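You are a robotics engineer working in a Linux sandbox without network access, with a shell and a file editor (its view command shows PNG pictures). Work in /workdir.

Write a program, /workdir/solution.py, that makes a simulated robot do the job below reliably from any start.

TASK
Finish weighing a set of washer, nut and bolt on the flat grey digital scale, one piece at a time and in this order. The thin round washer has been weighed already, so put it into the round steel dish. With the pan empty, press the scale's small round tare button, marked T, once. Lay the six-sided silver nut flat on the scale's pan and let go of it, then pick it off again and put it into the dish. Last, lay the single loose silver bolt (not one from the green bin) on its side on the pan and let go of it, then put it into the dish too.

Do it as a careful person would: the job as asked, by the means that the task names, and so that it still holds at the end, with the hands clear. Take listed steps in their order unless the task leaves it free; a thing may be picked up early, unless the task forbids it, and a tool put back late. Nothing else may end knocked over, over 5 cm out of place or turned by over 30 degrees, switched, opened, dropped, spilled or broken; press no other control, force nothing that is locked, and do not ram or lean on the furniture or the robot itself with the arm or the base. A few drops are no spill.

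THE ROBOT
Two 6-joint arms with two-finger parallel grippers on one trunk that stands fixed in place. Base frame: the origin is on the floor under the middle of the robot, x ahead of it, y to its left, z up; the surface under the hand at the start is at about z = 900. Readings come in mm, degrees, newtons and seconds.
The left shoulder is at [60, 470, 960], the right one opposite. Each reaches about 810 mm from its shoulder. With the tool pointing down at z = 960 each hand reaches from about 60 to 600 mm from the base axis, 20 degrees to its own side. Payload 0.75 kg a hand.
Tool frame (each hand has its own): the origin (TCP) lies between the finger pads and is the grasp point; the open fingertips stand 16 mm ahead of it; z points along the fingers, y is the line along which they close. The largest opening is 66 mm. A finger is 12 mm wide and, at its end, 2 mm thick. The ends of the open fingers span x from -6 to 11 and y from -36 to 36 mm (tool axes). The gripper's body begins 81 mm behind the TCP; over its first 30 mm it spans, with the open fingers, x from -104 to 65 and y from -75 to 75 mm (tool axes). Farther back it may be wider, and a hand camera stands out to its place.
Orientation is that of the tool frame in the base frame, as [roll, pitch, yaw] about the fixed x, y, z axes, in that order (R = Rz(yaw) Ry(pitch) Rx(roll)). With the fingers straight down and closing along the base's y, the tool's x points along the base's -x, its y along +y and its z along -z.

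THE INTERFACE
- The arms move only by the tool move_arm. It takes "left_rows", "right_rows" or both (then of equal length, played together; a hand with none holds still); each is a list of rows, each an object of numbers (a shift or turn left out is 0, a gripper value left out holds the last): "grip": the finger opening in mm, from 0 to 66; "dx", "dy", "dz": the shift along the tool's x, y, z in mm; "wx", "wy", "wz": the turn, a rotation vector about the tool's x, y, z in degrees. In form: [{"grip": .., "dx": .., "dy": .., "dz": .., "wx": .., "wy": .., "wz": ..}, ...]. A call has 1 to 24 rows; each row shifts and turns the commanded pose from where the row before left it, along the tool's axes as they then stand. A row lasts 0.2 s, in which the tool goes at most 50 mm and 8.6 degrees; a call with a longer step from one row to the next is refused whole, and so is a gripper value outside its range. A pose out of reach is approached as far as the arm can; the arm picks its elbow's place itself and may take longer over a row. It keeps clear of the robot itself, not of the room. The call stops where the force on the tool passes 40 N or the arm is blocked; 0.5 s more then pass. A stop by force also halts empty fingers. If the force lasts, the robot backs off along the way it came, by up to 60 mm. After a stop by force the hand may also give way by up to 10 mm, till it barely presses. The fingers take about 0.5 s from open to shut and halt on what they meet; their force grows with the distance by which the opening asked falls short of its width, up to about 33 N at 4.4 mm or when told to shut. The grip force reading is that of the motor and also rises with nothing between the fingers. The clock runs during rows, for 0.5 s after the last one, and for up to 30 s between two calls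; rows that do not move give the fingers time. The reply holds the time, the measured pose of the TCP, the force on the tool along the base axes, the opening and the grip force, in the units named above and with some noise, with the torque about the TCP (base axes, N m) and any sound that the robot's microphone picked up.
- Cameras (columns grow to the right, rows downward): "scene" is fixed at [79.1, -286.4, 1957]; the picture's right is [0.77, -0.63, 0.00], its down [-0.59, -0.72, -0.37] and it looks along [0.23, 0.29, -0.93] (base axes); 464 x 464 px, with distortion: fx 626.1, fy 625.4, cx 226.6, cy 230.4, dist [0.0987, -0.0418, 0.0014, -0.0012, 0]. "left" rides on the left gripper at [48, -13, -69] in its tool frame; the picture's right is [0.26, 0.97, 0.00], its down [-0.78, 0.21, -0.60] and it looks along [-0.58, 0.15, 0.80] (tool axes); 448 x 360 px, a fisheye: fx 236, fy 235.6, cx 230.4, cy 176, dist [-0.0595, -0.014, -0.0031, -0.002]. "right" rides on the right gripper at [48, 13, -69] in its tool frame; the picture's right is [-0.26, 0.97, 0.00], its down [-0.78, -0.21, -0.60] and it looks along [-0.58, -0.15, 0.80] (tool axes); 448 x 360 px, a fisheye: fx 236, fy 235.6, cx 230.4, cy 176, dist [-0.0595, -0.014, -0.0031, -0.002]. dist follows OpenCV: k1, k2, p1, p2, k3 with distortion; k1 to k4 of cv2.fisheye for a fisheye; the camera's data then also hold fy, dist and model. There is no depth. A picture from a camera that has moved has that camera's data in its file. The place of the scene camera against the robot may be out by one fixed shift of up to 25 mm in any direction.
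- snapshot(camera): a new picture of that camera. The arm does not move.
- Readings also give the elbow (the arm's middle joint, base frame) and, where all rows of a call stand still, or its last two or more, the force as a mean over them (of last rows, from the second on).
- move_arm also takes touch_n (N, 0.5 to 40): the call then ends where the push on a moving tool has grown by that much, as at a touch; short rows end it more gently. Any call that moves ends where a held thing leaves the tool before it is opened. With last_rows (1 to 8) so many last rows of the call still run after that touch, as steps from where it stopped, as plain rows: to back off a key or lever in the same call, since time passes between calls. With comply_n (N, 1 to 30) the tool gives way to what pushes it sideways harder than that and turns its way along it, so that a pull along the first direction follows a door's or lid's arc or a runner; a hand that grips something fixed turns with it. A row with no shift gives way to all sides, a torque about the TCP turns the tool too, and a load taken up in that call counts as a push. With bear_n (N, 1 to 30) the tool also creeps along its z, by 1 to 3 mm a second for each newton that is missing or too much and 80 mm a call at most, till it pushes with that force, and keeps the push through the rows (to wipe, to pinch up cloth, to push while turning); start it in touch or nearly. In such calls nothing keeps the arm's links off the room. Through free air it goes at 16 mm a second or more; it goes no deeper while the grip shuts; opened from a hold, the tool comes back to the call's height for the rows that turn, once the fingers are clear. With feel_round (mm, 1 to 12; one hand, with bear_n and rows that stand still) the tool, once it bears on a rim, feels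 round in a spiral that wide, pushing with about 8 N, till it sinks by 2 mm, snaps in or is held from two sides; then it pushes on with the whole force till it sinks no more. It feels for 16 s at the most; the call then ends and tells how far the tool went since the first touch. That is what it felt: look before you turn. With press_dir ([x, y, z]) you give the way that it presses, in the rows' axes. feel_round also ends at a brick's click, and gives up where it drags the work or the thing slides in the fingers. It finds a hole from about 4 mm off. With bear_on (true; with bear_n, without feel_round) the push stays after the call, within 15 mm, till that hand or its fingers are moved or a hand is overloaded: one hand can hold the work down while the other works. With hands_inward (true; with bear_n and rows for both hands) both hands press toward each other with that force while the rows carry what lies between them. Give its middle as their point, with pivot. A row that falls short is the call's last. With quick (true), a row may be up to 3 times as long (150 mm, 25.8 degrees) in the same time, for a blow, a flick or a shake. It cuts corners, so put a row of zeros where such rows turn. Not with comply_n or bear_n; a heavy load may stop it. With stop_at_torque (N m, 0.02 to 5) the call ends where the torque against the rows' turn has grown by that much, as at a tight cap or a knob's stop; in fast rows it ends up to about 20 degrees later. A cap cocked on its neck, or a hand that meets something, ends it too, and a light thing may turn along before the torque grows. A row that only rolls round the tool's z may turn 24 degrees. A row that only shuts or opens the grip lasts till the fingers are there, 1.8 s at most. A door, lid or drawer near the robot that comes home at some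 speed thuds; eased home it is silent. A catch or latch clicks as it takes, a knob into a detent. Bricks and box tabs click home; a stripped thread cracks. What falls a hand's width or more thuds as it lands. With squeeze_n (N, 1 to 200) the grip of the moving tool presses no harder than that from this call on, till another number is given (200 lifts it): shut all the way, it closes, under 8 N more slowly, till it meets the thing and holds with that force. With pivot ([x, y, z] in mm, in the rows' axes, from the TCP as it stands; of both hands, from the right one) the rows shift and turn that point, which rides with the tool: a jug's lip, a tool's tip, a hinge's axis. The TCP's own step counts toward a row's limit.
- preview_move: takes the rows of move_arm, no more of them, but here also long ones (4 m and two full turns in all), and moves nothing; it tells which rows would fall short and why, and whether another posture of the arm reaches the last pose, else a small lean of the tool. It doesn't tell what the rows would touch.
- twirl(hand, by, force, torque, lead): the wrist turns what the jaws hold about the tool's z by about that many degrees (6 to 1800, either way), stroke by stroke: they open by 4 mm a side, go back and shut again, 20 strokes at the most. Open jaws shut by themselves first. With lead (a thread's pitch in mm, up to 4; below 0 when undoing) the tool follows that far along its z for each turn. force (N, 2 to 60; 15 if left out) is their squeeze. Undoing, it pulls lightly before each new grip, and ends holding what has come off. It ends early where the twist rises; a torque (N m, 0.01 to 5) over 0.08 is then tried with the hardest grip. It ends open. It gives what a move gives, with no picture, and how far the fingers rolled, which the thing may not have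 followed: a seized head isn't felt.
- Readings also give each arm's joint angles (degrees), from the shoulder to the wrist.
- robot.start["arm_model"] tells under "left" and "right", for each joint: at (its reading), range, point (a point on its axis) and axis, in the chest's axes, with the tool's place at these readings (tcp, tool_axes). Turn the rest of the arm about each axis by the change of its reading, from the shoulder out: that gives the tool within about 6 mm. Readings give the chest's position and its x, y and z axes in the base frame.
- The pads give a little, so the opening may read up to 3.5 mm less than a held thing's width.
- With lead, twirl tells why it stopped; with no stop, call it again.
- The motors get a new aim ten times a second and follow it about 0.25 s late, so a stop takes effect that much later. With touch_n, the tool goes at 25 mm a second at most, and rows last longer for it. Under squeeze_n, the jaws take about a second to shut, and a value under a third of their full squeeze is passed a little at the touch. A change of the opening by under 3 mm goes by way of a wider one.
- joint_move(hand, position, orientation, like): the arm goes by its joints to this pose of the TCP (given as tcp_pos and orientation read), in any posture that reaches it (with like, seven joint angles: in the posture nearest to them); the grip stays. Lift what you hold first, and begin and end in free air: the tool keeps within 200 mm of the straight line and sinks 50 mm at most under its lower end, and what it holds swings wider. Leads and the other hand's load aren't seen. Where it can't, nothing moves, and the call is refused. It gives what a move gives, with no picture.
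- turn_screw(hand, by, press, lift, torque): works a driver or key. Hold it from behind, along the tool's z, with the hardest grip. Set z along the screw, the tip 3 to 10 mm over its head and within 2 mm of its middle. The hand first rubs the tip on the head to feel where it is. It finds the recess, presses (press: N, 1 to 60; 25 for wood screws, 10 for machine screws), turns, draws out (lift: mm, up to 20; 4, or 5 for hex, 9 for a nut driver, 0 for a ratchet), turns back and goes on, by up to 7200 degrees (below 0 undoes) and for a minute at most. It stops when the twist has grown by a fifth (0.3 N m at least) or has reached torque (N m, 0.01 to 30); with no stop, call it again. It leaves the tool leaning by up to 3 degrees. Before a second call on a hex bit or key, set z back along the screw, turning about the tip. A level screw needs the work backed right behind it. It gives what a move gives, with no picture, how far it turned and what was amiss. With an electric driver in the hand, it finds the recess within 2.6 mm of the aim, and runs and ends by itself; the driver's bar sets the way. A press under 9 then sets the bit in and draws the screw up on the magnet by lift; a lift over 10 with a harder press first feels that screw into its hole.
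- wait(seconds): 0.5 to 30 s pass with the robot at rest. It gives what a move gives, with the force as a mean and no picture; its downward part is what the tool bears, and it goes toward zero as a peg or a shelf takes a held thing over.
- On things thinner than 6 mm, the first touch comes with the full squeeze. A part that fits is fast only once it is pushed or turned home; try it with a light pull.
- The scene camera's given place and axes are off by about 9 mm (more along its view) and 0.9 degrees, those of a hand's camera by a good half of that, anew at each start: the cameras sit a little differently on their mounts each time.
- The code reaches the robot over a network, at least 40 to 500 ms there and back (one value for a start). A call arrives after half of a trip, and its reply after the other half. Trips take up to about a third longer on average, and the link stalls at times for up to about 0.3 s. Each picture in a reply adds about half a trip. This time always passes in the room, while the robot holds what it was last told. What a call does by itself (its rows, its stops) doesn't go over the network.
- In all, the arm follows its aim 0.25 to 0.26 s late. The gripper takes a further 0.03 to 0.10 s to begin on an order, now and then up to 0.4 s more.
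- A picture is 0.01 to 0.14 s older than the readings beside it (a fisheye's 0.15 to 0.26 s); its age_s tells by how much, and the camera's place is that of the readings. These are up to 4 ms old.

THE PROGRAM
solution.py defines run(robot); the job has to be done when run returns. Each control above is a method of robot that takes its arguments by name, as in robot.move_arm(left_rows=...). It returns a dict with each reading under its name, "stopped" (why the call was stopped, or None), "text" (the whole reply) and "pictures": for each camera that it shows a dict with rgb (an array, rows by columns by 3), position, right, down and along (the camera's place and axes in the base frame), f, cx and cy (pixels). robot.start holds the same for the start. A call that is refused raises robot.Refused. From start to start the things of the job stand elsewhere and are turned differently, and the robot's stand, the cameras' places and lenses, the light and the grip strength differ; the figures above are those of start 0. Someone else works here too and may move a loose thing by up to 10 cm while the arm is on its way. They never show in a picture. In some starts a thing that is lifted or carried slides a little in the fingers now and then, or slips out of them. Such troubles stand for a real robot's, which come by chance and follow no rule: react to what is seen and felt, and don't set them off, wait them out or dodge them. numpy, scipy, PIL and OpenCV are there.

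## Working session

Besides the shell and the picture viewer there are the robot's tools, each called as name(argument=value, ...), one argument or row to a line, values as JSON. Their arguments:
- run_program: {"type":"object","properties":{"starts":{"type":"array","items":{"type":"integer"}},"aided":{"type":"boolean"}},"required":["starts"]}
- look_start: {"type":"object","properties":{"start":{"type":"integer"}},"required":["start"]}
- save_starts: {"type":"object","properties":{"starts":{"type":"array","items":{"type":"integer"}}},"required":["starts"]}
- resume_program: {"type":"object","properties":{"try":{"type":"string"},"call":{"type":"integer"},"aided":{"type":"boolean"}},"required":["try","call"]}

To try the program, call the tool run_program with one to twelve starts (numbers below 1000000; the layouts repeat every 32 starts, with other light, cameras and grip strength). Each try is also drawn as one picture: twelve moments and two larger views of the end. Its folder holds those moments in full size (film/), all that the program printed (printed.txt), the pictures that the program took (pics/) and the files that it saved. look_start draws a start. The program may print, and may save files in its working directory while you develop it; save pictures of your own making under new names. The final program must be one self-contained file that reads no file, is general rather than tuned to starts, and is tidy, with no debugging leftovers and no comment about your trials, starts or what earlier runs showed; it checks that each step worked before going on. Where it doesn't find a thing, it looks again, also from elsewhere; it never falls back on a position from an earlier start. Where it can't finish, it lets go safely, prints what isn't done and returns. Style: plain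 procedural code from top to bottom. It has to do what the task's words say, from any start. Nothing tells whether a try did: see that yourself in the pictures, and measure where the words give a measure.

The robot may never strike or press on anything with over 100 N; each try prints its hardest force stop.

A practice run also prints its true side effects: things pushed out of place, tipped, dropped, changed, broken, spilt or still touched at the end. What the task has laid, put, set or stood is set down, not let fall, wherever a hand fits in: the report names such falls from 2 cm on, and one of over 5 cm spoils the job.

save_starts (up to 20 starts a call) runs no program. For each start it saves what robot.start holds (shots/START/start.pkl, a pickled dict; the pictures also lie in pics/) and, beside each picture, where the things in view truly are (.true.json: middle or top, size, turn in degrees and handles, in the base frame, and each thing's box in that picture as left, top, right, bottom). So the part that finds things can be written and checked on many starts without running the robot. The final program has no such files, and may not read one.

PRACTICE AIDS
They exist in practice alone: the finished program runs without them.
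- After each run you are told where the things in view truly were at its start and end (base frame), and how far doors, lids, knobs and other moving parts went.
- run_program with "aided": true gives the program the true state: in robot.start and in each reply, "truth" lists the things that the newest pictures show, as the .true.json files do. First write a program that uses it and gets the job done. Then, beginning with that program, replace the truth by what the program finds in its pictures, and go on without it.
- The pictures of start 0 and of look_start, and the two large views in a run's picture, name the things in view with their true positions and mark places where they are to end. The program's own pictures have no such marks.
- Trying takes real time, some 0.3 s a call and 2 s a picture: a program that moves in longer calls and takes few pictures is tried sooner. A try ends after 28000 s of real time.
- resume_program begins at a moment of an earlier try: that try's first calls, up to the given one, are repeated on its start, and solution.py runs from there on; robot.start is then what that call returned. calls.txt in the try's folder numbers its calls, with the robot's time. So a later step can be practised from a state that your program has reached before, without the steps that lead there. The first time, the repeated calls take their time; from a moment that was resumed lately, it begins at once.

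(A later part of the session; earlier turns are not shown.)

run_program(
  starts=[7003,7010,7017,7024,7031,7038,7045,7052,7059,7066,7073,7080],
)

```text
start 7003: the program ran to its end; ended at 282 s after 135 calls; force stops 0; side effects: washer was let fall 4 cm into its place; picture: runs/032_start7003/film.png
truly, at the start (base frame, mm): washer middle [426.0, -89.0, 919.0], turned 117.0 degrees; steel parts dish middle [308.0, 44.0, 915.0], turned 74.0 degrees; digital scale tare button middle [425.0, 86.0, 919.0], slid to -0.0 (shut 0.0, open 2.0); nut middle [263.0, -158.0, 904.0], turned 156.0 degrees; digital scale pan top [480.0, -18.0, 918.0], turned 180.0 degrees; bolt middle [279.0, 181.0, 909.0], turned -25.0 degrees; beige nutrunner bit middle [531.0, -169.0, 1003.0], turned to 0.0 degrees (shut 0.0, open 360.0); digital scale middle [480.0, 0.0, 909.0], turned 180.0 degrees; work bench fixture clamp middle [637.0, 3.0, 1013.0], turned to 31.0 degrees (shut 0.0, open 95.0); latch plate left screw middle [585.0, -280.0, 915.0], turned to 0.0 degrees (shut 0.0, open 1080.0); latch plate middle [571.0, -300.0, 906.0], turned 0.0 degrees; latch plate right screw middle [585.0, -320.0, 915.0], turned to 0.0 degrees (shut 0.0, open 1080.0)
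truly, at the end (base frame, mm): washer middle [319.0, 15.0, 905.0], turned 126.0 degrees; steel parts dish middle [308.0, 44.0, 915.0], turned 74.0 degrees; digital scale tare button middle [425.0, 86.0, 919.0], slid to -0.0 (shut 0.0, open 2.0); nut middle [326.0, 41.0, 908.0], turned 179.0 degrees; digital scale pan top [480.0, -18.0, 918.0], turned 180.0 degrees; bolt middle [298.0, 53.0, 912.0], turned -87.0 degrees; latch plate middle [576.0, -450.0, 906.0], turned 0.0 degrees; link arm middle [617.0, -570.0, 907.0], turned 0.0 degrees; link arm middle [617.0, -625.0, 907.0], turned 0.0 degrees; rubber stamp middle [560.0, -790.0, 939.0], turned 0.0 degrees; link arm middle [617.0, -680.0, 907.0], turned 0.0 degrees; black link arm bush middle [660.0, -570.0, 920.0], slid to 0.0 (shut 0.0, open 10.0); blue link arm bush middle [660.0, -625.0, 920.0], slid to 0.0 (shut 0.0, open 10.0); silver link arm bush middle [660.0, -680.0, 920.0], slid to 0.0 (shut 0.0, open 10.0); latch plate right screw middle [585.0, -320.0, 915.0], turned to 0.0 degrees (shut 0.0, open 1080.0); latch plate middle [571.0, -300.0, 906.0], turned 0.0 degrees
truly, parts that move: digital scale tare button slides from 0 (shut) to 2 (open) mm: -0 at the start, -0 to 2 on the way, -0 at the end; beige nutrunner bit turns from 0 (shut) to 360 (open) degrees: 0 at the start, 0 to 0 on the way, 0 at the end; work bench fixture clamp turns from 0 (shut) to 95 (open) degrees: 31 at the start, 31 to 31 on the way, 31 at the end; latch plate left screw turns from 0 (shut) to 1080 (open) degrees: 0 at the start, 0 to 0 on the way, 0 at the end; latch plate right screw turns from 0 (shut) to 1080 (open) degrees: 0 at the start, 0 to 0 on the way, 0 at the end; tester zero key slides from 0 (shut) to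 2 (open) mm: -0 at the start, -0 to -0 on the way, -0 at the end; work bench fixture swing stop turns from -90 (shut) to 0 (open) degrees: -90 at the start, -90 to -90 on the way, -90 at the end; latch plate left screw turns from 0 (shut) to 1080 (open) degrees: 0 at the start, 0 to 0 on the way, 0 at the end
Done: the washer, the nut and the bolt lie in the dish.

start 7010: the program ran to its end; ended at 280 s after 119 calls; force stops 0; side effects: none; picture: runs/032_start7010/film.png
truly, at the start (base frame, mm): washer middle [463.0, 36.0, 919.0], turned -26.0 degrees; steel parts dish middle [304.0, 49.0, 915.0], turned 171.0 degrees; digital scale tare button middle [425.0, 86.0, 919.0], slid to -0.0 (shut 0.0, open 2.0); nut middle [286.0, -140.0, 904.0], turned 32.0 degrees; digital scale pan top [480.0, -18.0, 918.0], turned 180.0 degrees; bolt middle [445.0, 227.0, 909.0], turned -98.0 degrees; beige nutrunner bit middle [531.0, -169.0, 1003.0], turned to 0.0 degrees (shut 0.0, open 360.0); digital scale middle [480.0, 0.0, 909.0], turned 180.0 degrees; work bench fixture clamp middle [637.0, 3.0, 1013.0], turned to 31.0 degrees (shut 0.0, open 95.0); latch plate middle [571.0, -300.0, 906.0], turned 0.0 degrees
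truly, at the end (base frame, mm): washer middle [324.0, 30.0, 905.0], turned -27.0 degrees; steel parts dish middle [304.0, 49.0, 915.0], turned 171.0 degrees; digital scale tare button middle [425.0, 86.0, 919.0], slid to -0.0 (shut 0.0, open 2.0); nut middle [321.0, 53.0, 908.0], turned 62.0 degrees; digital scale pan top [480.0, -18.0, 918.0], turned -180.0 degrees; bolt middle [291.0, 48.0, 913.0], turned -76.0 degrees; latch plate middle [576.0, -450.0, 906.0], turned 0.0 degrees; link arm middle [617.0, -570.0, 907.0], turned 0.0 degrees; link arm middle [617.0, -625.0, 907.0], turned 0.0 degrees; rubber stamp middle [560.0, -790.0, 939.0], turned 0.0 degrees; link arm middle [617.0, -680.0, 907.0], turned 0.0 degrees; black link arm bush middle [660.0, -570.0, 920.0], slid to 0.0 (shut 0.0, open 10.0); blue link arm bush middle [660.0, -625.0, 920.0], slid to 0.0 (shut 0.0, open 10.0); silver link arm bush middle [660.0, -680.0, 920.0], slid to 0.0 (shut 0.0, open 10.0); latch plate right screw middle [585.0, -320.0, 915.0], turned to 0.0 degrees (shut 0.0, open 1080.0); microfibre cloth middle [676.0, 461.0, 903.0]
truly, parts that move: digital scale tare button slides from 0 (shut) to 2 (open) mm: -0 at the start, -0 to 2 on the way, -0 at the end; beige nutrunner bit turns from 0 (shut) to 360 (open) degrees: 0 at the start, 0 to 0 on the way, 0 at the end; work bench fixture clamp turns from 0 (shut) to 95 (open) degrees: 31 at the start, 31 to 31 on the way, 31 at the end; tester on key slides from 0 (shut) to 2 (open) mm: -0 at the start, -0 to -0 on the way, -0 at the end; tester zero key slides from 0 (shut) to 2 (open) mm: -0 at the start, -0 to -0 on the way, -0 at the end; silver link arm bush slides from 0 (shut) to 10 (open) mm: 0 at the start, 0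 to 0 on the way, 0 at the end; work bench fixture swing stop turns from -90 (shut) to 0 (open) degrees: -90 at the start, -90 to -90 on the way, -90 at the end; latch plate left screw turns from 0 (shut) to 1080 (open) degrees: 0 at the start, 0 to 0 on the way, 0 at the end
Done: the washer, the nut and the bolt lie in the dish.

start 7017: the program ran to its end; ended at 227 s after 112 calls; force stops 0; side effects: none; picture: runs/032_start7017/film.png
truly, at the start (base frame, mm): washer middle [524.0, -92.0, 919.0], turned 58.0 degrees; steel parts dish middle [325.0, -100.0, 915.0], turned 0.0 degrees; digital scale tare button middle [425.0, -14.0, 919.0], slid to -0.0 (shut 0.0, open 2.0); nut middle [306.0, -188.0, 904.0], turned 115.0 degrees; digital scale pan top [480.0, -118.0, 918.0], turned -180.0 degrees; bolt middle [455.0, 101.0, 909.0], turned 63.0 degrees; beige nutrunner bit middle [531.0, -269.0, 1003.0], turned to 0.0 degrees (shut 0.0, open 360.0); digital scale middle [480.0, -100.0, 909.0], turned -180.0 degrees; work bench fixture clamp middle [637.0, -97.0, 1013.0], turned to 31.0 degrees (shut 0.0, open 95.0); latch plate left screw middle [585.0, -380.0, 915.0], turned to 0.0 degrees (shut 0.0, open 1080.0); latch plate middle [571.0, -400.0, 906.0], turned 0.0 degrees; latch plate right screw middle [585.0, -420.0, 915.0], turned to 0.0 degrees (shut 0.0, open 1080.0)
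truly, at the end (base frame, mm): washer middle [341.0, -84.0, 905.0], turned 74.0 degrees; steel parts dish middle [325.0, -100.0, 915.0], turned 0.0 degrees; digital scale tare button middle [425.0, -14.0, 919.0], slid to -0.0 (shut 0.0, open 2.0); nut middle [337.0, -113.0, 908.0], turned 119.0 degrees; digital scale pan top [480.0, -118.0, 918.0], turned -180.0 degrees; bolt middle [307.0, -101.0, 913.0], turned 73.0 degrees; latch plate middle [576.0, -550.0, 906.0], turned 0.0 degrees; latch plate left screw middle [590.0, -530.0, 915.0], turned to 0.0 degrees (shut 0.0, open 1080.0); latch plate right screw middle [590.0, -570.0, 915.0], turned to 0.0 degrees (shut 0.0, open 1080.0); latch plate right screw middle [585.0, -420.0, 915.0], turned to 0.0 degrees (shut 0.0, open 1080.0); latch plate middle [571.0, -400.0, 906.0], turned 0.0 degrees; latch plate left screw middle [585.0, -380.0, 915.0], turned to 0.0 degrees (shut 0.0, open 1080.0); beige nutrunner bit middle [531.0, -269.0, 1003.0], turned to 0.0 degrees (shut 0.0, open 360.0); link arm middle [617.0, -670.0, 907.0], turned 0.0 degrees; black link arm bush middle [660.0, -670.0, 920.0], slid to 0.0 (shut 0.0, open 10.0); link arm middle [617.0, -725.0, 907.0], turned 0.0 degrees
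truly, parts that move: digital scale tare button slides from 0 (shut) to 2 (open) mm: -0 at the start, -0 to 2 on the way, -0 at the end; beige nutrunner bit turns from 0 (shut) to 360 (open) degrees: 0 at the start, 0 to 0 on the way, 0 at the end; work bench fixture clamp turns from 0 (shut) to 95 (open) degrees: 31 at the start, 31 to 31 on the way, 31 at the end; latch plate left screw turns from 0 (shut) to 1080 (open) degrees: 0 at the start, 0 to 0 on the way, 0 at the end; latch plate right screw turns from 0 (shut) to 1080 (open) degrees: 0 at the start, 0 to 0 on the way, 0 at the end; latch plate right screw turns from 0 (shut) to 1080 (open) degrees: 0 at the start, 0 to 0 on the way, 0 at the end; latch plate left screw turns from 0 (shut) to 1080 (open) degrees: 0 at the start, 0 to 0 on the way, 0 at the end; latch plate right screw turns from 0 (shut) to 1080 (open) degrees: 0 at the start, 0 to 0 on the way, 0 at the end
Done: the washer, the nut and the bolt lie in the dish.

start 7024: the program ran to its end; ended at 261 s after 120 calls; force stops 0; side effects: none; picture: runs/032_start7024/film.png
truly, at the start (base frame, mm): washer middle [423.0, -3.0, 919.0], turned -16.0 degrees; steel parts dish middle [318.0, -39.0, 915.0], turned -180.0 degrees; digital scale tare button middle [425.0, 86.0, 919.0], slid to -0.0 (shut 0.0, open 2.0); nut middle [311.0, -136.0, 904.0], turned 57.0 degrees; digital scale pan top [480.0, -18.0, 918.0], turned 180.0 degrees; bolt middle [337.0, 119.0, 909.0], turned -27.0 degrees; beige nutrunner bit middle [531.0, -169.0, 1003.0], turned to 0.0 degrees (shut 0.0, open 360.0); digital scale middle [480.0, 0.0, 909.0], turned 180.0 degrees; work bench fixture clamp middle [637.0, 3.0, 1013.0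], turned to 31.0 degrees (shut 0.0, open 95.0); latch plate left screw middle [585.0, -280.0, 915.0], turned to 0.0 degrees (shut 0.0, open 1080.0); latch plate middle [571.0, -300.0, 906.0], turned 0.0 degrees; latch plate right screw middle [585.0, -320.0, 915.0], turned to 0.0 degrees (shut 0.0, open 1080.0)
truly, at the end (base frame, mm): washer middle [305.0, -63.0, 905.0], turned -15.0 degrees; steel parts dish middle [318.0, -39.0, 915.0], turned -180.0 degrees; digital scale tare button middle [425.0, 86.0, 919.0], slid to -0.0 (shut 0.0, open 2.0); nut middle [330.0, -55.0, 908.0], turned 62.0 degrees; digital scale pan top [480.0, -18.0, 918.0], turned 180.0 degrees; bolt middle [321.0, -20.0, 913.0], turned -30.0 degrees; rubber stamp middle [560.0, -790.0, 939.0], turned 0.0 degrees; link arm middle [617.0, -625.0, 907.0], turned 0.0 degrees; link arm middle [617.0, -570.0, 907.0], turned 0.0 degrees; latch plate middle [576.0, -450.0, 906.0], turned 0.0 degrees; link arm middle [617.0, -680.0, 907.0], turned 0.0 degrees; blue link arm bush middle [660.0, -625.0, 920.0], slid to 0.0 (shut 0.0, open 10.0); black link arm bush middle [660.0, -570.0, 920.0], slid to 0.0 (shut 0.0, open 10.0); silver link arm bush middle [660.0, -680.0, 920.0], slid to 0.0 (shut 0.0, open 10.0); microfibre cloth middle [676.0, 461.0, 903.0]; latch plate right screw middle [585.0, -320.0, 915.0], turned to 0.0 degrees (shut 0.0, open 1080.0)
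truly, parts that move: digital scale tare button slides from 0 (shut) to 2 (open) mm: -0 at the start, -0 to 2 on the way, -0 at the end; beige nutrunner bit turns from 0 (shut) to 360 (open) degrees: 0 at the start, 0 to 0 on the way, 0 at the end; work bench fixture clamp turns from 0 (shut) to 95 (open) degrees: 31 at the start, 31 to 31 on the way, 31 at the end; latch plate left screw turns from 0 (shut) to 1080 (open) degrees: 0 at the start, 0 to 0 on the way, 0 at the end; latch plate right screw turns from 0 (shut) to 1080 (open) degrees: 0 at the start, 0 to 0 on the way, 0 at the end; silver link arm bush slides from 0 (shut) to 10 (open) mm: 0 at the start, 0 to 0 on the way, 0 at the end; work bench fixture swing stop turns from -90 (shut) to 0 (open) degrees: -90 at the start, -90 to -90 on the way, -90 at the end; beige nutrunner direction switch turns from 0 (shut) to 46 (open) degrees: -0 at the start, -0 to -0 on the way, -0 at the end
Done: the washer, the nut and the bolt lie in the dish.

start 7031: the program ran to its end; ended at 242 s after 115 calls; force stops 0; side effects: none; picture: runs/032_start7031/film.png
truly, at the start (base frame, mm): washer middle [541.0, -102.0, 919.0], turned 0.0 degrees; steel parts dish middle [359.0, -89.0, 915.0], turned 105.0 degrees; digital scale tare button middle [475.0, 36.0, 919.0], slid to -0.0 (shut 0.0, open 2.0); nut middle [432.0, -186.0, 904.0], turned -9.0 degrees; digital scale pan top [530.0, -68.0, 918.0], turned -180.0 degrees; bolt middle [486.0, 174.0, 909.0], turned 72.0 degrees; digital scale middle [530.0, -50.0, 909.0], turned -180.0 degrees; rubber stamp middle [610.0, -840.0, 939.0], turned 0.0 degrees; link arm middle [667.0, -730.0, 907.0], turned 0.0 degrees; link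 arm middle [667.0, -675.0, 907.0], turned 0.0 degrees; link arm middle [667.0, -620.0, 907.0], turned 0.0 degrees; silver link arm bush middle [710.0, -730.0, 920.0], slid to 0.0 (shut 0.0, open 10.0); work bench fixture clamp middle [687.0, -47.0, 1013.0], turned to 31.0 degrees (shut 0.0, open 95.0); ink pad middle [630.0, -960.0, 908.0], turned 0.0 degrees
truly, at the end (base frame, mm): washer middle [376.0, -71.0, 905.0], turned 30.0 degrees; steel parts dish middle [359.0, -89.0, 915.0], turned 105.0 degrees; digital scale tare button middle [475.0, 36.0, 919.0], slid to -0.0 (shut 0.0, open 2.0); nut middle [378.0, -94.0, 908.0], turned 0.0 degrees; digital scale pan top [530.0, -68.0, 918.0], turned -180.0 degrees; bolt middle [354.0, -92.0, 913.0], turned 104.0 degrees; latch plate middle [626.0, -500.0, 906.0], turned 0.0 degrees; link arm middle [667.0, -620.0, 907.0], turned 0.0 degrees; latch plate middle [621.0, -350.0, 906.0], turned 0.0 degrees; link arm middle [667.0, -675.0, 907.0], turned 0.0 degrees; black link arm bush middle [710.0, -620.0, 920.0], slid to 0.0 (shut 0.0, open 10.0); beige nutrunner bit middle [581.0, -219.0, 1003.0], turned to 0.0 degrees (shut 0.0, open 360.0); link arm middle [667.0, -730.0, 907.0], turned 0.0 degrees; blue link arm bush middle [710.0, -675.0, 920.0], slid to 0.0 (shut 0.0, open 10.0); rubber stamp middle [610.0, -840.0, 939.0], turned 0.0 degrees; silver link arm bush middle [710.0, -730.0, 920.0], slid to 0.0 (shut 0.0, open 10.0)
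truly, parts that move: digital scale tare button slides from 0 (shut) to 2 (open) mm: -0 at the start, -0 to 2 on the way, -0 at the end; silver link arm bush slides from 0 (shut) to 10 (open) mm: 0 at the start, 0 to 0 on the way, 0 at the end; work bench fixture clamp turns from 0 (shut) to 95 (open) degrees: 31 at the start, 31 to 31 on the way, 31 at the end; tester zero key slides from 0 (shut) to 2 (open) mm: -0 at the start, -0 to -0 on the way, -0 at the end; black link arm bush slides from 0 (shut) to 10 (open) mm: 0 at the start, 0 to 0 on the way, 0 at the end; blue link arm bush slides from 0 (shut) to 10 (open) mm: 0 at the start, 0 to 0 on the way, 0 at the end; beige nutrunner bit turns from 0 (shut) to 360 (open) degrees: 0 at the start, 0 to 0 on the way, 0 at the end; work bench fixture swing stop turns from -90 (shut) to 0 (open) degrees: -90 at the start, -90 to -90 on the way, -90 at the end
Done: the washer, the nut and the bolt lie in the dish.

start 7038: the program ran to its end; ended at 306 s after 137 calls; force stops 0; side effects: none; picture: runs/032_start7038/film.png
truly, at the start (base frame, mm): washer middle [422.0, -41.0, 919.0], turned -88.0 degrees; steel parts dish middle [312.0, -96.0, 915.0], turned -87.0 degrees; digital scale tare button middle [425.0, -14.0, 919.0], slid to -0.0 (shut 0.0, open 2.0); nut middle [349.0, -214.0, 904.0], turned 154.0 degrees; digital scale pan top [480.0, -118.0, 918.0], turned 180.0 degrees; bolt middle [329.0, 128.0, 909.0], turned -176.0 degrees; beige nutrunner bit middle [531.0, -269.0, 1003.0], turned to 0.0 degrees (shut 0.0, open 360.0); digital scale middle [480.0, -100.0, 909.0], turned 180.0 degrees; latch plate left screw middle [585.0, -380.0, 915.0], turned to 0.0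 degrees (shut 0.0, open 1080.0); latch plate middle [571.0, -400.0, 906.0], turned 0.0 degrees; work bench fixture clamp middle [637.0, -97.0, 1013.0], turned to 31.0 degrees (shut 0.0, open 95.0); latch plate right screw middle [585.0, -420.0, 915.0], turned to 0.0 degrees (shut 0.0, open 1080.0); latch plate middle [576.0, -550.0, 906.0], turned 0.0 degrees; latch plate middle [696.0, -405.0, 906.0], turned 0.0 degrees
truly, at the end (base frame, mm): washer middle [296.0, -121.0, 905.0], turned -60.0 degrees; steel parts dish middle [312.0, -96.0, 915.0], turned -87.0 degrees; digital scale tare button middle [425.0, -14.0, 919.0], slid to -0.0 (shut 0.0, open 2.0); nut middle [323.0, -115.0, 908.0], turned 179.0 degrees; digital scale pan top [480.0, -118.0, 918.0], turned 180.0 degrees; bolt middle [314.0, -83.0, 913.0], turned 147.0 degrees; latch plate middle [576.0, -550.0, 906.0], turned 0.0 degrees; latch plate right screw middle [585.0, -420.0, 915.0], turned to 0.0 degrees (shut 0.0, open 1080.0); link arm middle [617.0, -670.0, 907.0], turned 0.0 degrees; latch plate middle [571.0, -400.0, 906.0], turned 0.0 degrees; latch plate left screw middle [585.0, -380.0, 915.0], turned to 0.0 degrees (shut 0.0, open 1080.0); link arm middle [617.0, -725.0, 907.0], turned 0.0 degrees; black link arm bush middle [660.0, -670.0, 920.0], slid to 0.0 (shut 0.0, open 10.0); beige nutrunner bit middle [531.0, -269.0, 1003.0], turned to 0.0 degrees (shut 0.0, open 360.0); blue link arm bush middle [660.0, -725.0, 920.0], slid to 0.0 (shut 0.0, open 10.0); link arm middle [617.0, -780.0, 907.0], turned 0.0 degrees
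truly, parts that move: digital scale tare button slides from 0 (shut) to 2 (open) mm: -0 at the start, -0 to 2 on the way, -0 at the end; beige nutrunner bit turns from 0 (shut) to 360 (open) degrees: 0 at the start, 0 to 0 on the way, 0 at the end; latch plate left screw turns from 0 (shut) to 1080 (open) degrees: 0 at the start, 0 to 0 on the way, 0 at the end; work bench fixture clamp turns from 0 (shut) to 95 (open) degrees: 31 at the start, 31 to 31 on the way, 31 at the end; latch plate right screw turns from 0 (shut) to 1080 (open) degrees: 0 at the start, 0 to 0 on the way, 0 at the end; tester on key slides from 0 (shut) to 2 (open) mm: -0 at the start, -0 to -0 on the way, -0 at the end; tester zero key slides from 0 (shut) to 2 (open) mm: -0 at the start, -0 to -0 on the way, -0 at the end; work bench fixture swing stop turns from -90 (shut) to 0 (open) degrees: -90 at the start, -90 to -90 on the way, -90 at the end
Done: the washer, the nut and the bolt lie in the dish.

start 7045: the program ran to its end; ended at 251 s after 117 calls; force stops 0; side effects: none; picture: runs/032_start7045/film.png
truly, at the start (base frame, mm): washer middle [442.0, -164.0, 919.0], turned 21.0 degrees; steel parts dish middle [323.0, -44.0, 915.0], turned -91.0 degrees; digital scale tare button middle [425.0, -14.0, 919.0], slid to -0.0 (shut 0.0, open 2.0); nut middle [340.0, -192.0, 904.0], turned 30.0 degrees; digital scale pan top [480.0, -118.0, 918.0], turned 180.0 degrees; bolt middle [389.0, 154.0, 909.0], turned 114.0 degrees; beige nutrunner bit middle [531.0, -269.0, 1003.0], turned to 0.0 degrees (shut 0.0, open 360.0); digital scale middle [480.0, -100.0, 909.0], turned 180.0 degrees; work bench fixture clamp middle [637.0, -97.0, 1013.0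], turned to 31.0 degrees (shut 0.0, open 95.0); latch plate middle [571.0, -400.0, 906.0], turned 0.0 degrees
truly, at the end (base frame, mm): washer middle [311.0, -68.0, 905.0], turned 42.0 degrees; steel parts dish middle [323.0, -44.0, 915.0], turned -91.0 degrees; digital scale tare button middle [425.0, -14.0, 919.0], slid to -0.0 (shut 0.0, open 2.0); nut middle [332.0, -63.0, 908.0], turned 60.0 degrees; digital scale pan top [480.0, -118.0, 918.0], turned 180.0 degrees; bolt middle [321.0, -40.0, 913.0], turned 166.0 degrees; latch plate middle [576.0, -550.0, 906.0], turned 0.0 degrees; latch plate right screw middle [590.0, -570.0, 915.0], turned to 0.0 degrees (shut 0.0, open 1080.0); latch plate middle [571.0, -400.0, 906.0], turned 0.0 degrees; tester on key middle [640.0, 575.0, 952.0], slid to -0.0 (shut 0.0, open 2.0); tester zero key middle [640.0, 615.0, 952.0], slid to -0.0 (shut 0.0, open 2.0); link arm middle [617.0, -670.0, 907.0], turned 0.0 degrees; latch plate left screw middle [585.0, -380.0, 915.0], turned to 0.0 degrees (shut 0.0, open 1080.0); beige nutrunner bit middle [531.0, -269.0, 1003.0], turned to 0.0 degrees (shut 0.0, open 360.0); link arm middle [617.0, -725.0, 907.0], turned 0.0 degrees; tester run-down screw middle [670.0, 675.0, 981.0], turned to 0.0 degrees (shut 0.0, open 1080.0)
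truly, parts that move: digital scale tare button slides from 0 (shut) to 2 (open) mm: -0 at the start, -0 to 2 on the way, -0 at the end; beige nutrunner bit turns from 0 (shut) to 360 (open) degrees: 0 at the start, 0 to 0 on the way, 0 at the end; work bench fixture clamp turns from 0 (shut) to 95 (open) degrees: 31 at the start, 31 to 31 on the way, 31 at the end; tester on key slides from 0 (shut) to 2 (open) mm: -0 at the start, -0 to -0 on the way, -0 at the end; tester zero key slides from 0 (shut) to 2 (open) mm: -0 at the start, -0 to -0 on the way, -0 at the end; silver link arm bush slides from 0 (shut) to 10 (open) mm: 0 at the start, 0 to 0 on the way, 0 at the end; work bench fixture swing stop turns from -90 (shut) to 0 (open) degrees: -90 at the start, -90 to -90 on the way, -90 at the end; latch plate left screw turns from 0 (shut) to 1080 (open) degrees: 0 at the start, 0 to 0 on the way, 0 at the end
Done: the washer, the nut and the bolt lie in the dish.

start 7052: the program ran to its end; ended at 247 s after 120 calls; force stops 0; side effects: none; picture: runs/032_start7052/film.png
truly, at the start (base frame, mm): washer middle [470.0, -179.0, 919.0], turned -83.0 degrees; steel parts dish middle [375.0, -100.0, 915.0], turned 0.0 degrees; digital scale tare button middle [475.0, -14.0, 919.0], slid to -0.0 (shut 0.0, open 2.0); nut middle [315.0, -304.0, 904.0], turned -142.0 degrees; digital scale pan top [530.0, -118.0, 918.0], turned 180.0 degrees; bolt middle [359.0, -20.0, 909.0], turned 180.0 degrees; beige nutrunner bit middle [581.0, -269.0, 1003.0], turned to 0.0 degrees (shut 0.0, open 360.0); digital scale middle [530.0, -100.0, 909.0], turned 180.0 degrees; latch plate middle [621.0, -400.0, 906.0], turned 0.0 degrees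; work bench fixture clamp middle [687.0, -97.0, 1013.0], turned to 31.0 degrees (shut 0.0, open 95.0)
truly, at the end (base frame, mm): washer middle [363.0, -128.0, 905.0], turned -78.0 degrees; steel parts dish middle [375.0, -103.0, 915.0], turned 1.0 degrees; digital scale tare button middle [475.0, -14.0, 919.0], slid to -0.0 (shut 0.0, open 2.0); nut middle [387.0, -123.0, 908.0], turned -123.0 degrees; digital scale pan top [530.0, -118.0, 918.0], turned 180.0 degrees; bolt middle [370.0, -92.0, 913.0], turned -152.0 degrees; latch plate middle [626.0, -550.0, 906.0], turned 0.0 degrees; latch plate right screw middle [640.0, -570.0, 915.0], turned to 0.0 degrees (shut 0.0, open 1080.0); latch plate middle [621.0, -400.0, 906.0], turned 0.0 degrees; link arm middle [667.0, -670.0, 907.0], turned 0.0 degrees; beige nutrunner bit middle [581.0, -269.0, 1003.0], turned to 0.0 degrees (shut 0.0, open 360.0); link arm middle [667.0, -725.0, 907.0], turned 0.0 degrees; black link arm bush middle [710.0, -670.0, 920.0], slid to 0.0 (shut 0.0, open 10.0); blue link arm bush middle [710.0, -725.0, 920.0], slid to 0.0 (shut 0.0, open 10.0); link arm middle [667.0, -780.0, 907.0], turned 0.0 degrees; latch plate middle [746.0, -555.0, 906.0], turned 0.0 degrees
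truly, parts that move: digital scale tare button slides from 0 (shut) to 2 (open) mm: -0 at the start, -0 to 2 on the way, -0 at the end; beige nutrunner bit turns from 0 (shut) to 360 (open) degrees: 0 at the start, 0 to 0 on the way, 0 at the end; work bench fixture clamp turns from 0 (shut) to 95 (open) degrees: 31 at the start, 31 to 31 on the way, 31 at the end; tester on key slides from 0 (shut) to 2 (open) mm: -0 at the start, -0 to -0 on the way, -0 at the end; blue link arm bush slides from 0 (shut) to 10 (open) mm: 0 at the start, 0 to 0 on the way, 0 at the end; silver link arm bush slides from 0 (shut) to 10 (open) mm: 0 at the start, 0 to 0 on the way, 0 at the end; work bench fixture swing stop turns from -90 (shut) to 0 (open) degrees: -90 at the start, -90 to -90 on the way, -90 at the end; latch plate left screw turns from 0 (shut) to 1080 (open) degrees: 0 at the start, 0 to 0 on the way, 0 at the end
Done: the washer, the nut and the bolt lie in the dish.

start 7059: the program ran to its end; ended at 277 s after 126 calls; force stops 0; side effects: none; picture: runs/032_start7059/film.png
truly, at the start (base frame, mm): washer middle [571.0, 59.0, 919.0], turned 70.0 degrees; steel parts dish middle [425.0, 100.0, 915.0], turned 0.0 degrees; digital scale tare button middle [525.0, 186.0, 919.0], slid to -0.0 (shut 0.0, open 2.0); nut middle [437.0, -134.0, 904.0], turned 146.0 degrees; digital scale pan top [580.0, 82.0, 918.0], turned -180.0 degrees; bolt middle [515.0, 252.0, 909.0], turned -53.0 degrees; digital scale middle [580.0, 100.0, 909.0], turned -180.0 degrees; beige nutrunner bit middle [631.0, -69.0, 1003.0], turned to 0.0 degrees (shut 0.0, open 360.0); work bench fixture clamp middle [737.0, 103.0, 1013.0], turned to 31.0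 degrees (shut 0.0, open 95.0)
truly, at the end (base frame, mm): washer middle [444.0, 83.0, 905.0], turned 60.0 degrees; steel parts dish middle [425.0, 100.0, 915.0], turned 0.0 degrees; digital scale tare button middle [525.0, 186.0, 919.0], slid to -0.0 (shut 0.0, open 2.0); nut middle [425.0, 103.0, 908.0], turned 45.0 degrees; digital scale pan top [580.0, 82.0, 918.0], turned -180.0 degrees; bolt middle [406.0, 94.0, 913.0], turned -60.0 degrees; rubber stamp middle [660.0, -690.0, 939.0], turned 0.0 degrees; link arm middle [717.0, -580.0, 907.0], turned 0.0 degrees; link arm middle [717.0, -525.0, 907.0], turned 0.0 degrees; link arm middle [717.0, -470.0, 907.0], turned 0.0 degrees; latch plate middle [676.0, -350.0, 906.0], turned 0.0 degrees; silver link arm bush middle [760.0, -580.0, 920.0], slid to 0.0 (shut 0.0, open 10.0); blue link arm bush middle [760.0, -525.0, 920.0], slid to 0.0 (shut 0.0, open 10.0); microfibre cloth middle [776.0, 561.0, 903.0]; ink pad middle [680.0, -810.0, 908.0], turned 0.0 degrees
truly, parts that move: digital scale tare button slides from 0 (shut) to 2 (open) mm: -0 at the start, -0 to 2 on the way, -0 at the end; beige nutrunner bit turns from 0 (shut) to 360 (open) degrees: 0 at the start, 0 to 0 on the way, 0 at the end; work bench fixture clamp turns from 0 (shut) to 95 (open) degrees: 31 at the start, 31 to 31 on the way, 31 at the end; latch plate left screw turns from 0 (shut) to 1080 (open) degrees: 0 at the start, 0 to 0 on the way, 0 at the end; black link arm bush slides from 0 (shut) to 10 (open) mm: 0 at the start, 0 to 0 on the way, 0 at the end; work bench fixture swing stop turns from -90 (shut) to 0 (open) degrees: -90 at the start, -90 to -90 on the way, -90 at the end; latch plate left screw turns from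 0 (shut) to 1080 (open) degrees: 0 at the start, 0 to 0 on the way, 0 at the end; latch plate left screw turns from 0 (shut) to 1080 (open) degrees: 0 at the start, 0 to 0 on the way, 0 at the end
Done: the washer, the nut and the bolt lie in the dish.

start 7066: the program ran to its end; ended at 284 s after 128 calls; force stops 0; side effects: none; picture: runs/032_start7066/film.png
truly, at the start (base frame, mm): washer middle [433.0, -91.0, 919.0], turned -169.0 degrees; steel parts dish middle [306.0, -38.0, 915.0], turned 74.0 degrees; digital scale tare button middle [425.0, 86.0, 919.0], slid to -0.0 (shut 0.0, open 2.0); nut middle [373.0, -219.0, 904.0], turned 44.0 degrees; digital scale pan top [480.0, -18.0, 918.0], turned 180.0 degrees; bolt middle [397.0, 176.0, 909.0], turned 42.0 degrees; beige nutrunner bit middle [531.0, -169.0, 1003.0], turned to 0.0 degrees (shut 0.0, open 360.0); digital scale middle [480.0, 0.0, 909.0], turned 180.0 degrees; work bench fixture clamp middle [637.0, 3.0, 1013.0], turned to 31.0 degrees (shut 0.0, open 95.0); latch plate left screw middle [585.0, -280.0, 915.0], turned to 0.0 degrees (shut 0.0, open 1080.0); latch plate middle [571.0, -300.0, 906.0], turned 0.0 degrees; latch plate right screw middle [585.0, -320.0, 915.0], turned to 0.0 degrees (shut 0.0, open 1080.0)
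truly, at the end (base frame, mm): washer middle [326.0, -19.0, 905.0], turned -151.0 degrees; steel parts dish middle [306.0, -38.0, 915.0], turned 74.0 degrees; digital scale tare button middle [425.0, 86.0, 919.0], slid to -0.0 (shut 0.0, open 2.0); nut middle [323.0, -46.0, 908.0], turned 60.0 degrees; digital scale pan top [480.0, -18.0, 918.0], turned -180.0 degrees; bolt middle [293.0, -43.0, 913.0], turned -62.0 degrees; latch plate middle [576.0, -450.0, 906.0], turned 0.0 degrees; link arm middle [617.0, -570.0, 907.0], turned 0.0 degrees; link arm middle [617.0, -625.0, 907.0], turned 0.0 degrees; link arm middle [617.0, -680.0, 907.0], turned 0.0 degrees; black link arm bush middle [660.0, -570.0, 920.0], slid to 0.0 (shut 0.0, open 10.0); rubber stamp middle [560.0, -790.0, 939.0], turned 0.0 degrees; blue link arm bush middle [660.0, -625.0, 920.0], slid to 0.0 (shut 0.0, open 10.0); latch plate right screw middle [585.0, -320.0, 915.0], turned to 0.0 degrees (shut 0.0, open 1080.0); latch plate middle [571.0, -300.0, 906.0], turned 0.0 degrees; silver link arm bush middle [660.0, -680.0, 920.0], slid to 0.0 (shut 0.0, open 10.0)
truly, parts that move: digital scale tare button slides from 0 (shut) to 2 (open) mm: -0 at the start, -0 to 2 on the way, -0 at the end; beige nutrunner bit turns from 0 (shut) to 360 (open) degrees: 0 at the start, 0 to 0 on the way, 0 at the end; work bench fixture clamp turns from 0 (shut) to 95 (open) degrees: 31 at the start, 31 to 31 on the way, 31 at the end; latch plate left screw turns from 0 (shut) to 1080 (open) degrees: 0 at the start, 0 to 0 on the way, 0 at the end; latch plate right screw turns from 0 (shut) to 1080 (open) degrees: 0 at the start, 0 to 0 on the way, 0 at the end; silver link arm bush slides from 0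 (shut) to 10 (open) mm: 0 at the start, 0 to 0 on the way, 0 at the end; work bench fixture swing stop turns from -90 (shut) to 0 (open) degrees: -90 at the start, -90 to -90 on the way, -90 at the end; black link arm bush slides from 0 (shut) to 10 (open) mm: 0 at the start, 0 to 0 on the way, 0 at the end
Done: the washer, the nut and the bolt lie in the dish.

start 7073: the program ran to its end; ended at 267 s after 122 calls; force stops 0; side effects: none; picture: runs/032_start7073/film.png
truly, at the start (base frame, mm): washer middle [532.0, -76.0, 919.0], turned -82.0 degrees; steel parts dish middle [305.0, -52.0, 915.0], turned 86.0 degrees; digital scale tare button middle [425.0, -14.0, 919.0], slid to -0.0 (shut 0.0, open 2.0); nut middle [370.0, -182.0, 904.0], turned -96.0 degrees; digital scale pan top [480.0, -118.0, 918.0], turned -180.0 degrees; bolt middle [446.0, 93.0, 909.0], turned -179.0 degrees; beige nutrunner bit middle [531.0, -269.0, 1003.0], turned to 0.0 degrees (shut 0.0, open 360.0); digital scale middle [480.0, -100.0, 909.0], turned -180.0 degrees; work bench fixture clamp middle [637.0, -97.0, 1013.0], turned to 31.0 degrees (shut 0.0, open 95.0); latch plate middle [571.0, -400.0, 906.0], turned 0.0 degrees
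truly, at the end (base frame, mm): washer middle [325.0, -33.0, 905.0], turned -60.0 degrees; steel parts dish middle [305.0, -52.0, 915.0], turned 86.0 degrees; digital scale tare button middle [425.0, -14.0, 919.0], slid to -0.0 (shut 0.0, open 2.0); nut middle [322.0, -59.0, 908.0], turned -60.0 degrees; digital scale pan top [480.0, -118.0, 918.0], turned -180.0 degrees; bolt middle [287.0, -53.0, 913.0], turned 74.0 degrees; latch plate middle [576.0, -550.0, 906.0], turned 0.0 degrees; latch plate right screw middle [590.0, -570.0, 915.0], turned to 0.0 degrees (shut 0.0, open 1080.0); latch plate right screw middle [585.0, -420.0, 915.0], turned to 0.0 degrees (shut 0.0, open 1080.0); latch plate middle [571.0, -400.0, 906.0], turned 0.0 degrees; link arm middle [617.0, -670.0, 907.0], turned 0.0 degrees; latch plate left screw middle [585.0, -380.0, 915.0], turned to 0.0 degrees (shut 0.0, open 1080.0); beige nutrunner bit middle [531.0, -269.0, 1003.0], turned to 0.0 degrees (shut 0.0, open 360.0); link arm middle [617.0, -725.0, 907.0], turned 0.0 degrees; black link arm bush middle [660.0, -670.0, 920.0], slid to 0.0 (shut 0.0, open 10.0); blue link arm bush middle [660.0, -725.0, 920.0], slid to 0.0 (shut 0.0, open 10.0)
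truly, parts that move: digital scale tare button slides from 0 (shut) to 2 (open) mm: -0 at the start, -0 to 2 on the way, -0 at the end; beige nutrunner bit turns from 0 (shut) to 360 (open) degrees: 0 at the start, 0 to 0 on the way, 0 at the end; work bench fixture clamp turns from 0 (shut) to 95 (open) degrees: 31 at the start, 31 to 31 on the way, 31 at the end; tester zero key slides from 0 (shut) to 2 (open) mm: -0 at the start, -0 to -0 on the way, -0 at the end; black link arm bush slides from 0 (shut) to 10 (open) mm: 0 at the start, 0 to 0 on the way, 0 at the end; blue link arm bush slides from 0 (shut) to 10 (open) mm: 0 at the start, 0 to 0 on the way, 0 at the end; work bench fixture swing stop turns from -90 (shut) to 0 (open) degrees: -90 at the start, -90 to -90 on the way, -90 at the end; latch plate left screw turns from 0 (shut) to 1080 (open) degrees: 0 at the start, 0 to 0 on the way, 0 at the end
Done: the washer, the nut and the bolt lie in the dish.

start 7080: the program ran to its end; ended at 266 s after 115 calls; force stops 0; side effects: washer was let fall 3 cm into its place; picture: runs/032_start7080/film.png
truly, at the start (base frame, mm): washer middle [520.0, -51.0, 919.0], turned 71.0 degrees; steel parts dish middle [325.0, -100.0, 915.0], turned 0.0 degrees; digital scale tare button middle [425.0, -14.0, 919.0], slid to -0.0 (shut 0.0, open 2.0); nut middle [297.0, -217.0, 904.0], turned -47.0 degrees; digital scale pan top [480.0, -118.0, 918.0], turned -180.0 degrees; bolt middle [464.0, 139.0, 909.0], turned -48.0 degrees; beige nutrunner bit middle [531.0, -269.0, 1003.0], turned to 0.0 degrees (shut 0.0, open 360.0); digital scale middle [480.0, -100.0, 909.0], turned -180.0 degrees; work bench fixture clamp middle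 [637.0, -97.0, 1013.0], turned to 31.0 degrees (shut 0.0, open 95.0); latch plate left screw middle [585.0, -380.0, 915.0], turned to 0.0 degrees (shut 0.0, open 1080.0); latch plate middle [571.0, -400.0, 906.0], turned 0.0 degrees; latch plate right screw middle [585.0, -420.0, 915.0], turned to 0.0 degrees (shut 0.0, open 1080.0)
truly, at the end (base frame, mm): washer middle [347.0, -88.0, 905.0], turned 105.0 degrees; steel parts dish middle [325.0, -100.0, 915.0], turned 0.0 degrees; digital scale tare button middle [425.0, -14.0, 919.0], slid to -0.0 (shut 0.0, open 2.0); nut middle [336.0, -110.0, 908.0], turned -60.0 degrees; digital scale pan top [480.0, -118.0, 918.0], turned 180.0 degrees; bolt middle [308.0, -91.0, 913.0], turned -121.0 degrees; latch plate middle [576.0, -550.0, 906.0], turned 0.0 degrees; latch plate right screw middle [590.0, -570.0, 915.0], turned to 0.0 degrees (shut 0.0, open 1080.0); link arm middle [617.0, -670.0, 907.0], turned 0.0 degrees; latch plate right screw middle [585.0, -420.0, 915.0], turned to 0.0 degrees (shut 0.0, open 1080.0); latch plate middle [571.0, -400.0, 906.0], turned 0.0 degrees; link arm middle [617.0, -725.0, 907.0], turned 0.0 degrees; latch plate left screw middle [585.0, -380.0, 915.0], turned to 0.0 degrees (shut 0.0, open 1080.0); black link arm bush middle [660.0, -670.0, 920.0], slid to 0.0 (shut 0.0, open 10.0); blue link arm bush middle [660.0, -725.0, 920.0], slid to 0.0 (shut 0.0, open 10.0); link arm middle [617.0, -780.0, 907.0], turned 0.0 degrees
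truly, parts that move: digital scale tare button slides from 0 (shut) to 2 (open) mm: -0 at the start, -0 to 2 on the way, -0 at the end; beige nutrunner bit turns from 0 (shut) to 360 (open) degrees: 0 at the start, 0 to 0 on the way, 0 at the end; work bench fixture clamp turns from 0 (shut) to 95 (open) degrees: 31 at the start, 31 to 31 on the way, 31 at the end; latch plate left screw turns from 0 (shut) to 1080 (open) degrees: 0 at the start, 0 to 0 on the way, 0 at the end; latch plate right screw turns from 0 (shut) to 1080 (open) degrees: 0 at the start, 0 to 0 on the way, 0 at the end; silver link arm bush slides from 0 (shut) to 10 (open) mm: 0 at the start, 0 to 0 on the way, 0 at the end; work bench fixture swing stop turns from -90 (shut) to 0 (open) degrees: -90 at the start, -90 to -90 on the way, -90 at the end; beige nutrunner direction switch turns from 0 (shut) to 46 (open) degrees: -0 at the start, -0 to -0 on the way, -0 at the end
Done: the washer, the nut and the bolt lie in the dish.
```

```bash
cd /workdir && for s in 7003 7010 7017 7024 7031 7038 7045 7052 7059 7066 7073 7080; do echo -n "$s waits: "; grep wait runs/032_start$s/calls.txt | awk '{printf "%s(%s) ", $1,$2}'; echo; done; echo; sed -n 15,50p runs/032_start7003/calls.txt | tr '\n' ';'; echo; ls runs/032_start7003/pics | head -30 | tr '\n' ' '; echo; sed -n 15,45p runs/032_start7080/calls.txt | tr '\n' ';'; echo; ls runs/032_start7080/pics | head -40 | tr '\n' ' '; cat dev/fr.py; cat dev/wrap.py
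```

```text
7003 waits: 28(71.4) 31(75.4) 60(138.3) 77(166.2) 95(206.5) 108(226.9) 111(230.9) 132(273.8) 
7010 waits: 37(98.6) 63(157.5) 80(190.3) 99(239.6) 116(272.3) 
7017 waits: 35(85.5) 59(129.6) 76(157.2) 92(189.5) 109(219.5) 
7024 waits: 35(82.8) 59(140.1) 77(169.8) 101(226.0) 118(254.6) 
7031 waits: 35(79.2) 60(135.9) 77(163.7) 95(206.4) 112(233.9) 
7038 waits: 45(116.5) 69(164.5) 87(196.5) 98(225.5) 101(231.6) 117(266.0) 134(297.6) 
7045 waits: 35(86.2) 62(137.7) 80(169.0) 97(212.1) 114(242.4) 
7052 waits: 34(80.3) 66(146.2) 83(174.7) 101(212.2) 118(241.1) 
7059 waits: 43(103.2) 70(161.5) 89(203.9) 105(237.3) 124(270.3) 
7066 waits: 43(107.9) 71(172.5) 88(201.5) 106(244.3) 125(275.7) 
7073 waits: 35(87.7) 59(136.4) 76(166.2) 99(213.7) 119(259.1) 
7080 waits: 32(85.3) 35(90.0) 58(136.8) 76(169.6) 93(213.2) 113(259.0) 

15 43.5 s move_arm;16 43.6 s snapshot;17 47.1 s move_arm;18 47.2 s snapshot;19 55.8 s move_arm;20 55.9 s snapshot;21 58.4 s move_arm;22 58.6 s snapshot;23 61.6 s move_arm;24 63.6 s move_arm;25 64.8 s move_arm;26 66.3 s move_arm;27 69.8 s move_arm;28 71.4 s wait;29 72.8 s move_arm;30 74.4 s move_arm;31 75.4 s wait;32 75.5 s snapshot;33 81.5 s move_arm;34 82.3 s move_arm;35 87.7 s move_arm;36 88.5 s move_arm;37 88.6 s snapshot;38 91.0 s move_arm;39 91.1 s snapshot;40 94.0 s move_arm;41 96.0 s move_arm;42 101.4 s move_arm;43 106.7 s move_arm;44 106.7 s snapshot;45 109.9 s move_arm;46 110.0 s snapshot;47 112.6 s move_arm;48 113.8 s move_arm;49 113.8 s snapshot;50 117.0 s move_arm;
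000_left.json 000_left.png 000_right.json 000_right.png 000_scene.json 000_scene.png 004_scene.json 004_scene.png 005_scene.json 005_scene.png 008_left.json 008_left.png 010_left.json 010_left.png 013_left.json 013_left.png 019_right.json 019_right.png 021_right.json 021_right.png 024_right.json 024_right.png 027_right.json 027_right.png 029_right.json 029_right.png 042_right.json 042_right.png 049_left.json 049_left.png 
15 46.2 s snapshot;16 48.7 s move_arm;17 48.9 s snapshot;18 53.5 s move_arm;19 53.7 s snapshot;20 62.4 s move_arm;21 62.6 s snapshot;22 65.3 s move_arm;23 65.6 s snapshot;24 68.8 s move_arm;25 71.5 s move_arm;26 72.9 s move_arm;27 74.6 s move_arm;28 79.6 s move_arm;29 79.9 s snapshot;30 82.1 s move_arm;31 83.6 s move_arm;32 85.3 s wait;33 86.8 s move_arm;34 88.8 s move_arm;35 90.0 s wait;36 90.2 s snapshot;37 93.3 s move_arm;38 93.6 s snapshot;39 96.1 s move_arm;40 96.3 s snapshot;41 99.1 s move_arm;42 101.5 s move_arm;43 105.4 s move_arm;44 105.7 s snapshot;45 108.7 s move_arm;
000_left.json 000_left.png 000_right.json 000_right.png 000_scene.json 000_scene.png 004_scene.json 004_scene.png 005_scene.json 005_scene.png 009_left.json 009_left.png 011_left.json 011_left.png 014_left.json 014_left.png 020_right.json 020_right.png 022_right.json 022_right.png 025_right.json 025_right.png 028_right.json 028_right.png 030_right.json 030_right.png 038_right.json 038_right.png 047_right.json 047_right.png 050_right.json 050_right.png 052_right.json 052_right.png 058_right.json 058_right.png 060_right.json 060_right.png 068_right.json 068_right.png # fr.py run n1,n2,... [scale] : frames with finds drawn
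from data import *
run=sys.argv[1];ns=[int(x) for x in sys.argv[2].split(',')];sc=float(sys.argv[3]) if len(sys.argv)>3 else 1.0
ims=[]
for name,r,k in load(run):
    if name=='snapshot' and k['n'] in ns:
        (cam,p),=r['pictures'].items();im=cv2.resize(p['rgb'],None,fx=sc,fy=sc,interpolation=cv2.INTER_CUBIC)
        for n,near,res,hits,c in k.get('finds',[]):
            v=dict(c,lens={x:p[x] for x in ("f","fy","cx","cy","dist","model")})
            P=lambda X:tuple(np.round((project(v,X)+.5)*sc-.5).astype(int))
            cv2.drawMarker(im,P(near[:3]),(255,255,0),cv2.MARKER_CROSS,8)
            for s,q in (hits[-1] if hits else []):
                cv2.putText(im,'%.2f'%s,P(q[:3]+[0,0,22]),0,0.35,(255,0,255),1);cv2.circle(im,P(q[:3]),2,(255,0,255))
            if res is not None:
                for X in res[:3]+SHAPES[n]['edges'][:,:3]@turn(2,res[3]).T: cv2.circle(im,P(X),0,(255,0,0),-1)
        ims.append(label(im,'%d %s'%(k['n'],k['tag'])))
sheet(ims,'a',int(sys.argv[4]) if len(sys.argv)>4 else 3)


# ======== development harness (not part of the final program)
import pickle as _pickle, traceback as _tb
LOG = []
NOTES = []
STATE = dict(truth={}, cell=None, tag='')
def note(*a, loud=False):
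    t = ' '.join(['%6.1f' % STATE.get('time', 0)] + [str(np.round(x, 2 if abs(np.max(x)) < 1 else 1).tolist() if isinstance(x, (np.ndarray, float)) else x) for x in a])
    NOTES.append(t)
    if loud: print(t)
class Spy:
    def __init__(self, robot):
        self.r = robot; self.start = robot.start; self.Refused = robot.Refused; self.n = 0
        self.keep('start', robot.start, {})
    def keep(self, name, r, k):
        for t in r.get('truth') or []: STATE['truth'][t['name']] = t
        STATE['time'] = r.get('time', STATE.get('time', 0))
        d = {a: b for a, b in r.items() if a != 'text' or name != 'snapshot'}
        d['pictures'] = {c: dict(p) for c, p in (r.get('pictures') or {}).items()} if name in ('start', 'snapshot') else {}
        cell = STATE['cell']; st = None
        if cell and d['pictures']:
            st = dict(scale=cell.get('scale'), dish=cell.get('dish'), overhead=cell.get('overhead'), pieces={a: b.copy() for a, b in cell.get('pieces', {}).items()},
                      arms={a['hand']: {x: y for x, y in a.items() if x != 'sightings'} for a in cell['arms']})
        LOG.append((name, d, dict(n=self.n, tag=STATE['tag'], state=st, args=k)))
        if r.get('stopped'): note('STOPPED', self.n, r['stopped'], loud=True)
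        if r.get('heard'): note('SOUND', self.n, r['heard'], loud='click' not in str(r['heard']))
    def __getattr__(self, name):
        f = getattr(self.r, name)
        def g(**k):
            r = f(**k); self.n += 1; self.keep(name, r, k); return r
        return g
def _trace(name, show=None, tag=True):
    f = globals()[name]
    def g(*a, **k):
        old = STATE['tag']; label = ' '.join([name] + [x for x in a if isinstance(x, str)])
        if tag: STATE['tag'] = label
        if a and isinstance(a[0], dict) and 'arms' in a[0]: STATE['cell'] = a[0]
        try: r = f(*a, **k)
        except Slip as e:
            if name == 'play': note('SLIP', old, e, loud=True)
            raise
        finally: STATE['tag'] = old
        if show: show(label, a, r)
        return r
    globals()[name] = g
_g0 = glide
def glide(cell, arm, *stops, **k):
    _g0(cell, arm, *stops, **k); off = stance_now(arm) - stops[-1]; off[3] = wrap(off[3])
    LOG[-1][2].update(off=off, goal=stops[-1], held=arm['holds'], press=k.get('press', 0), hand=arm['hand'])
def _hits(l, a, r): STATE.setdefault('hits', []).append([(round(float(s), 2), p) for s, p in r[:2]])
def _found(l, a, r):
    hits = STATE.pop('hits', [])
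    LOG[-1][2].setdefault('finds', []).append((a[2], np.array(a[3]), r, hits, {k: a[1][k] for k in ('place', 'axes')}))
    note(l, '#%d' % LOG[-1][2]['n'], 'in', STATE['tag'], 'NONE' if r is None else 'd %.1f' % apart(r, a[3]), [[h[0] for h in x] for x in hits], loud=r is None or apart(r, a[3]) > 20)
def _afar(l, a, r): STATE.pop('hits', 0); note(l, [(round(float(s), 2), p.round().tolist()) for s, p in r[:2]])
_trace('play', tag=False)
_trace('seek_shape', _hits, False); _trace('find', _found, False); _trace('sight_from_afar', _afar, False)
_trace('look', lambda l, a, r: note('look #%d' % LOG[-1][2]['n'], r['scale edges']), False)
_trace('plan_transfer', lambda l, a, r: note(l, r[0]['hand'], r[1], r[2]))
_trace('plan_press', lambda l, a, r: note(l, r[0]['hand'], r[1]))
_trace('calibrate', lambda l, a, r: note(l, a[1]['hand'], a[1]['error'], len(a[1]['sightings'])))
_trace('pick_up', lambda l, a, r: note(l, 'held %.1f' % a[1]['opening'] if r else 'again'))
_trace('move_piece', lambda l, a, r: note(l, 'done'))
_trace('search', lambda l, a, r: note(l, r, loud=True))
_trace('locate_scale', lambda l, a, r: note(l, a[0]['scale']))
for _n in ('home_in', 'press_tare', 'survey', 'approach_dish', 'approach_pan', 'lay_down', 'stand_down'): _trace(_n)
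_run = run
def run(robot):
    try:
        spy = Spy(robot); _run(spy); STATE['tag'] = 'end'; spy.snapshot(camera='scene')
    except Exception: print(_tb.format_exc())
    finally:
        _pickle.dump(LOG, open('log.pkl', 'wb')); open('notes.txt', 'w').write('\n'.join(NOTES) + '\n')
```

```bash
cd /workdir && ls runs/032_start7080/pics | grep png | tr '\n' ' '; ls runs/032_start7080/ runs/032_start7080/film; python - <<'E'
import cv2,numpy as np
def rd(r,n):
    im=cv2.imread(f'/workdir/runs/032_start{r}/pics/{n}.png'); im=cv2.resize(im,None,fx=1.1,fy=1.1,interpolation=cv2.INTER_CUBIC)
    cv2.putText(im,f'{r} {n}',(5,15),0,0.5,(0,255,255),1); return im
a=np.hstack([rd(7080,'030_right'),rd(7080,'038_right'),rd(7080,'047_right')])
b=np.hstack([rd(7003,'027_right'),rd(7003,'029_right'),rd(7003,'042_right')])
cv2.imwrite('/workdir/tmp/a.png',np.vstack([a,b]))
E
```

```text
000_left.png 000_right.png 000_scene.png 004_scene.png 005_scene.png 009_left.png 011_left.png 014_left.png 020_right.png 022_right.png 025_right.png 028_right.png 030_right.png 038_right.png 047_right.png 050_right.png 052_right.png 058_right.png 060_right.png 068_right.png 077_right.png 079_right.png 083_right.png 090_right.png 099_right.png 103_left.png 105_left.png 112_left.png 119_left.png 125_right.png 128_right.png 135_right.png 142_right.png runs/032_start7080/:
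calls.txt
film
film.png
pics
printed.txt
solution.py

runs/032_start7080/film:
00_0s.png
01_11s.png
02_39s.png
03_63s.png
04_80s.png
05_99s.png
06_112s.png
07_134s.png
08_161s.png
09_192s.png
10_234s.png
11_266s.png
```

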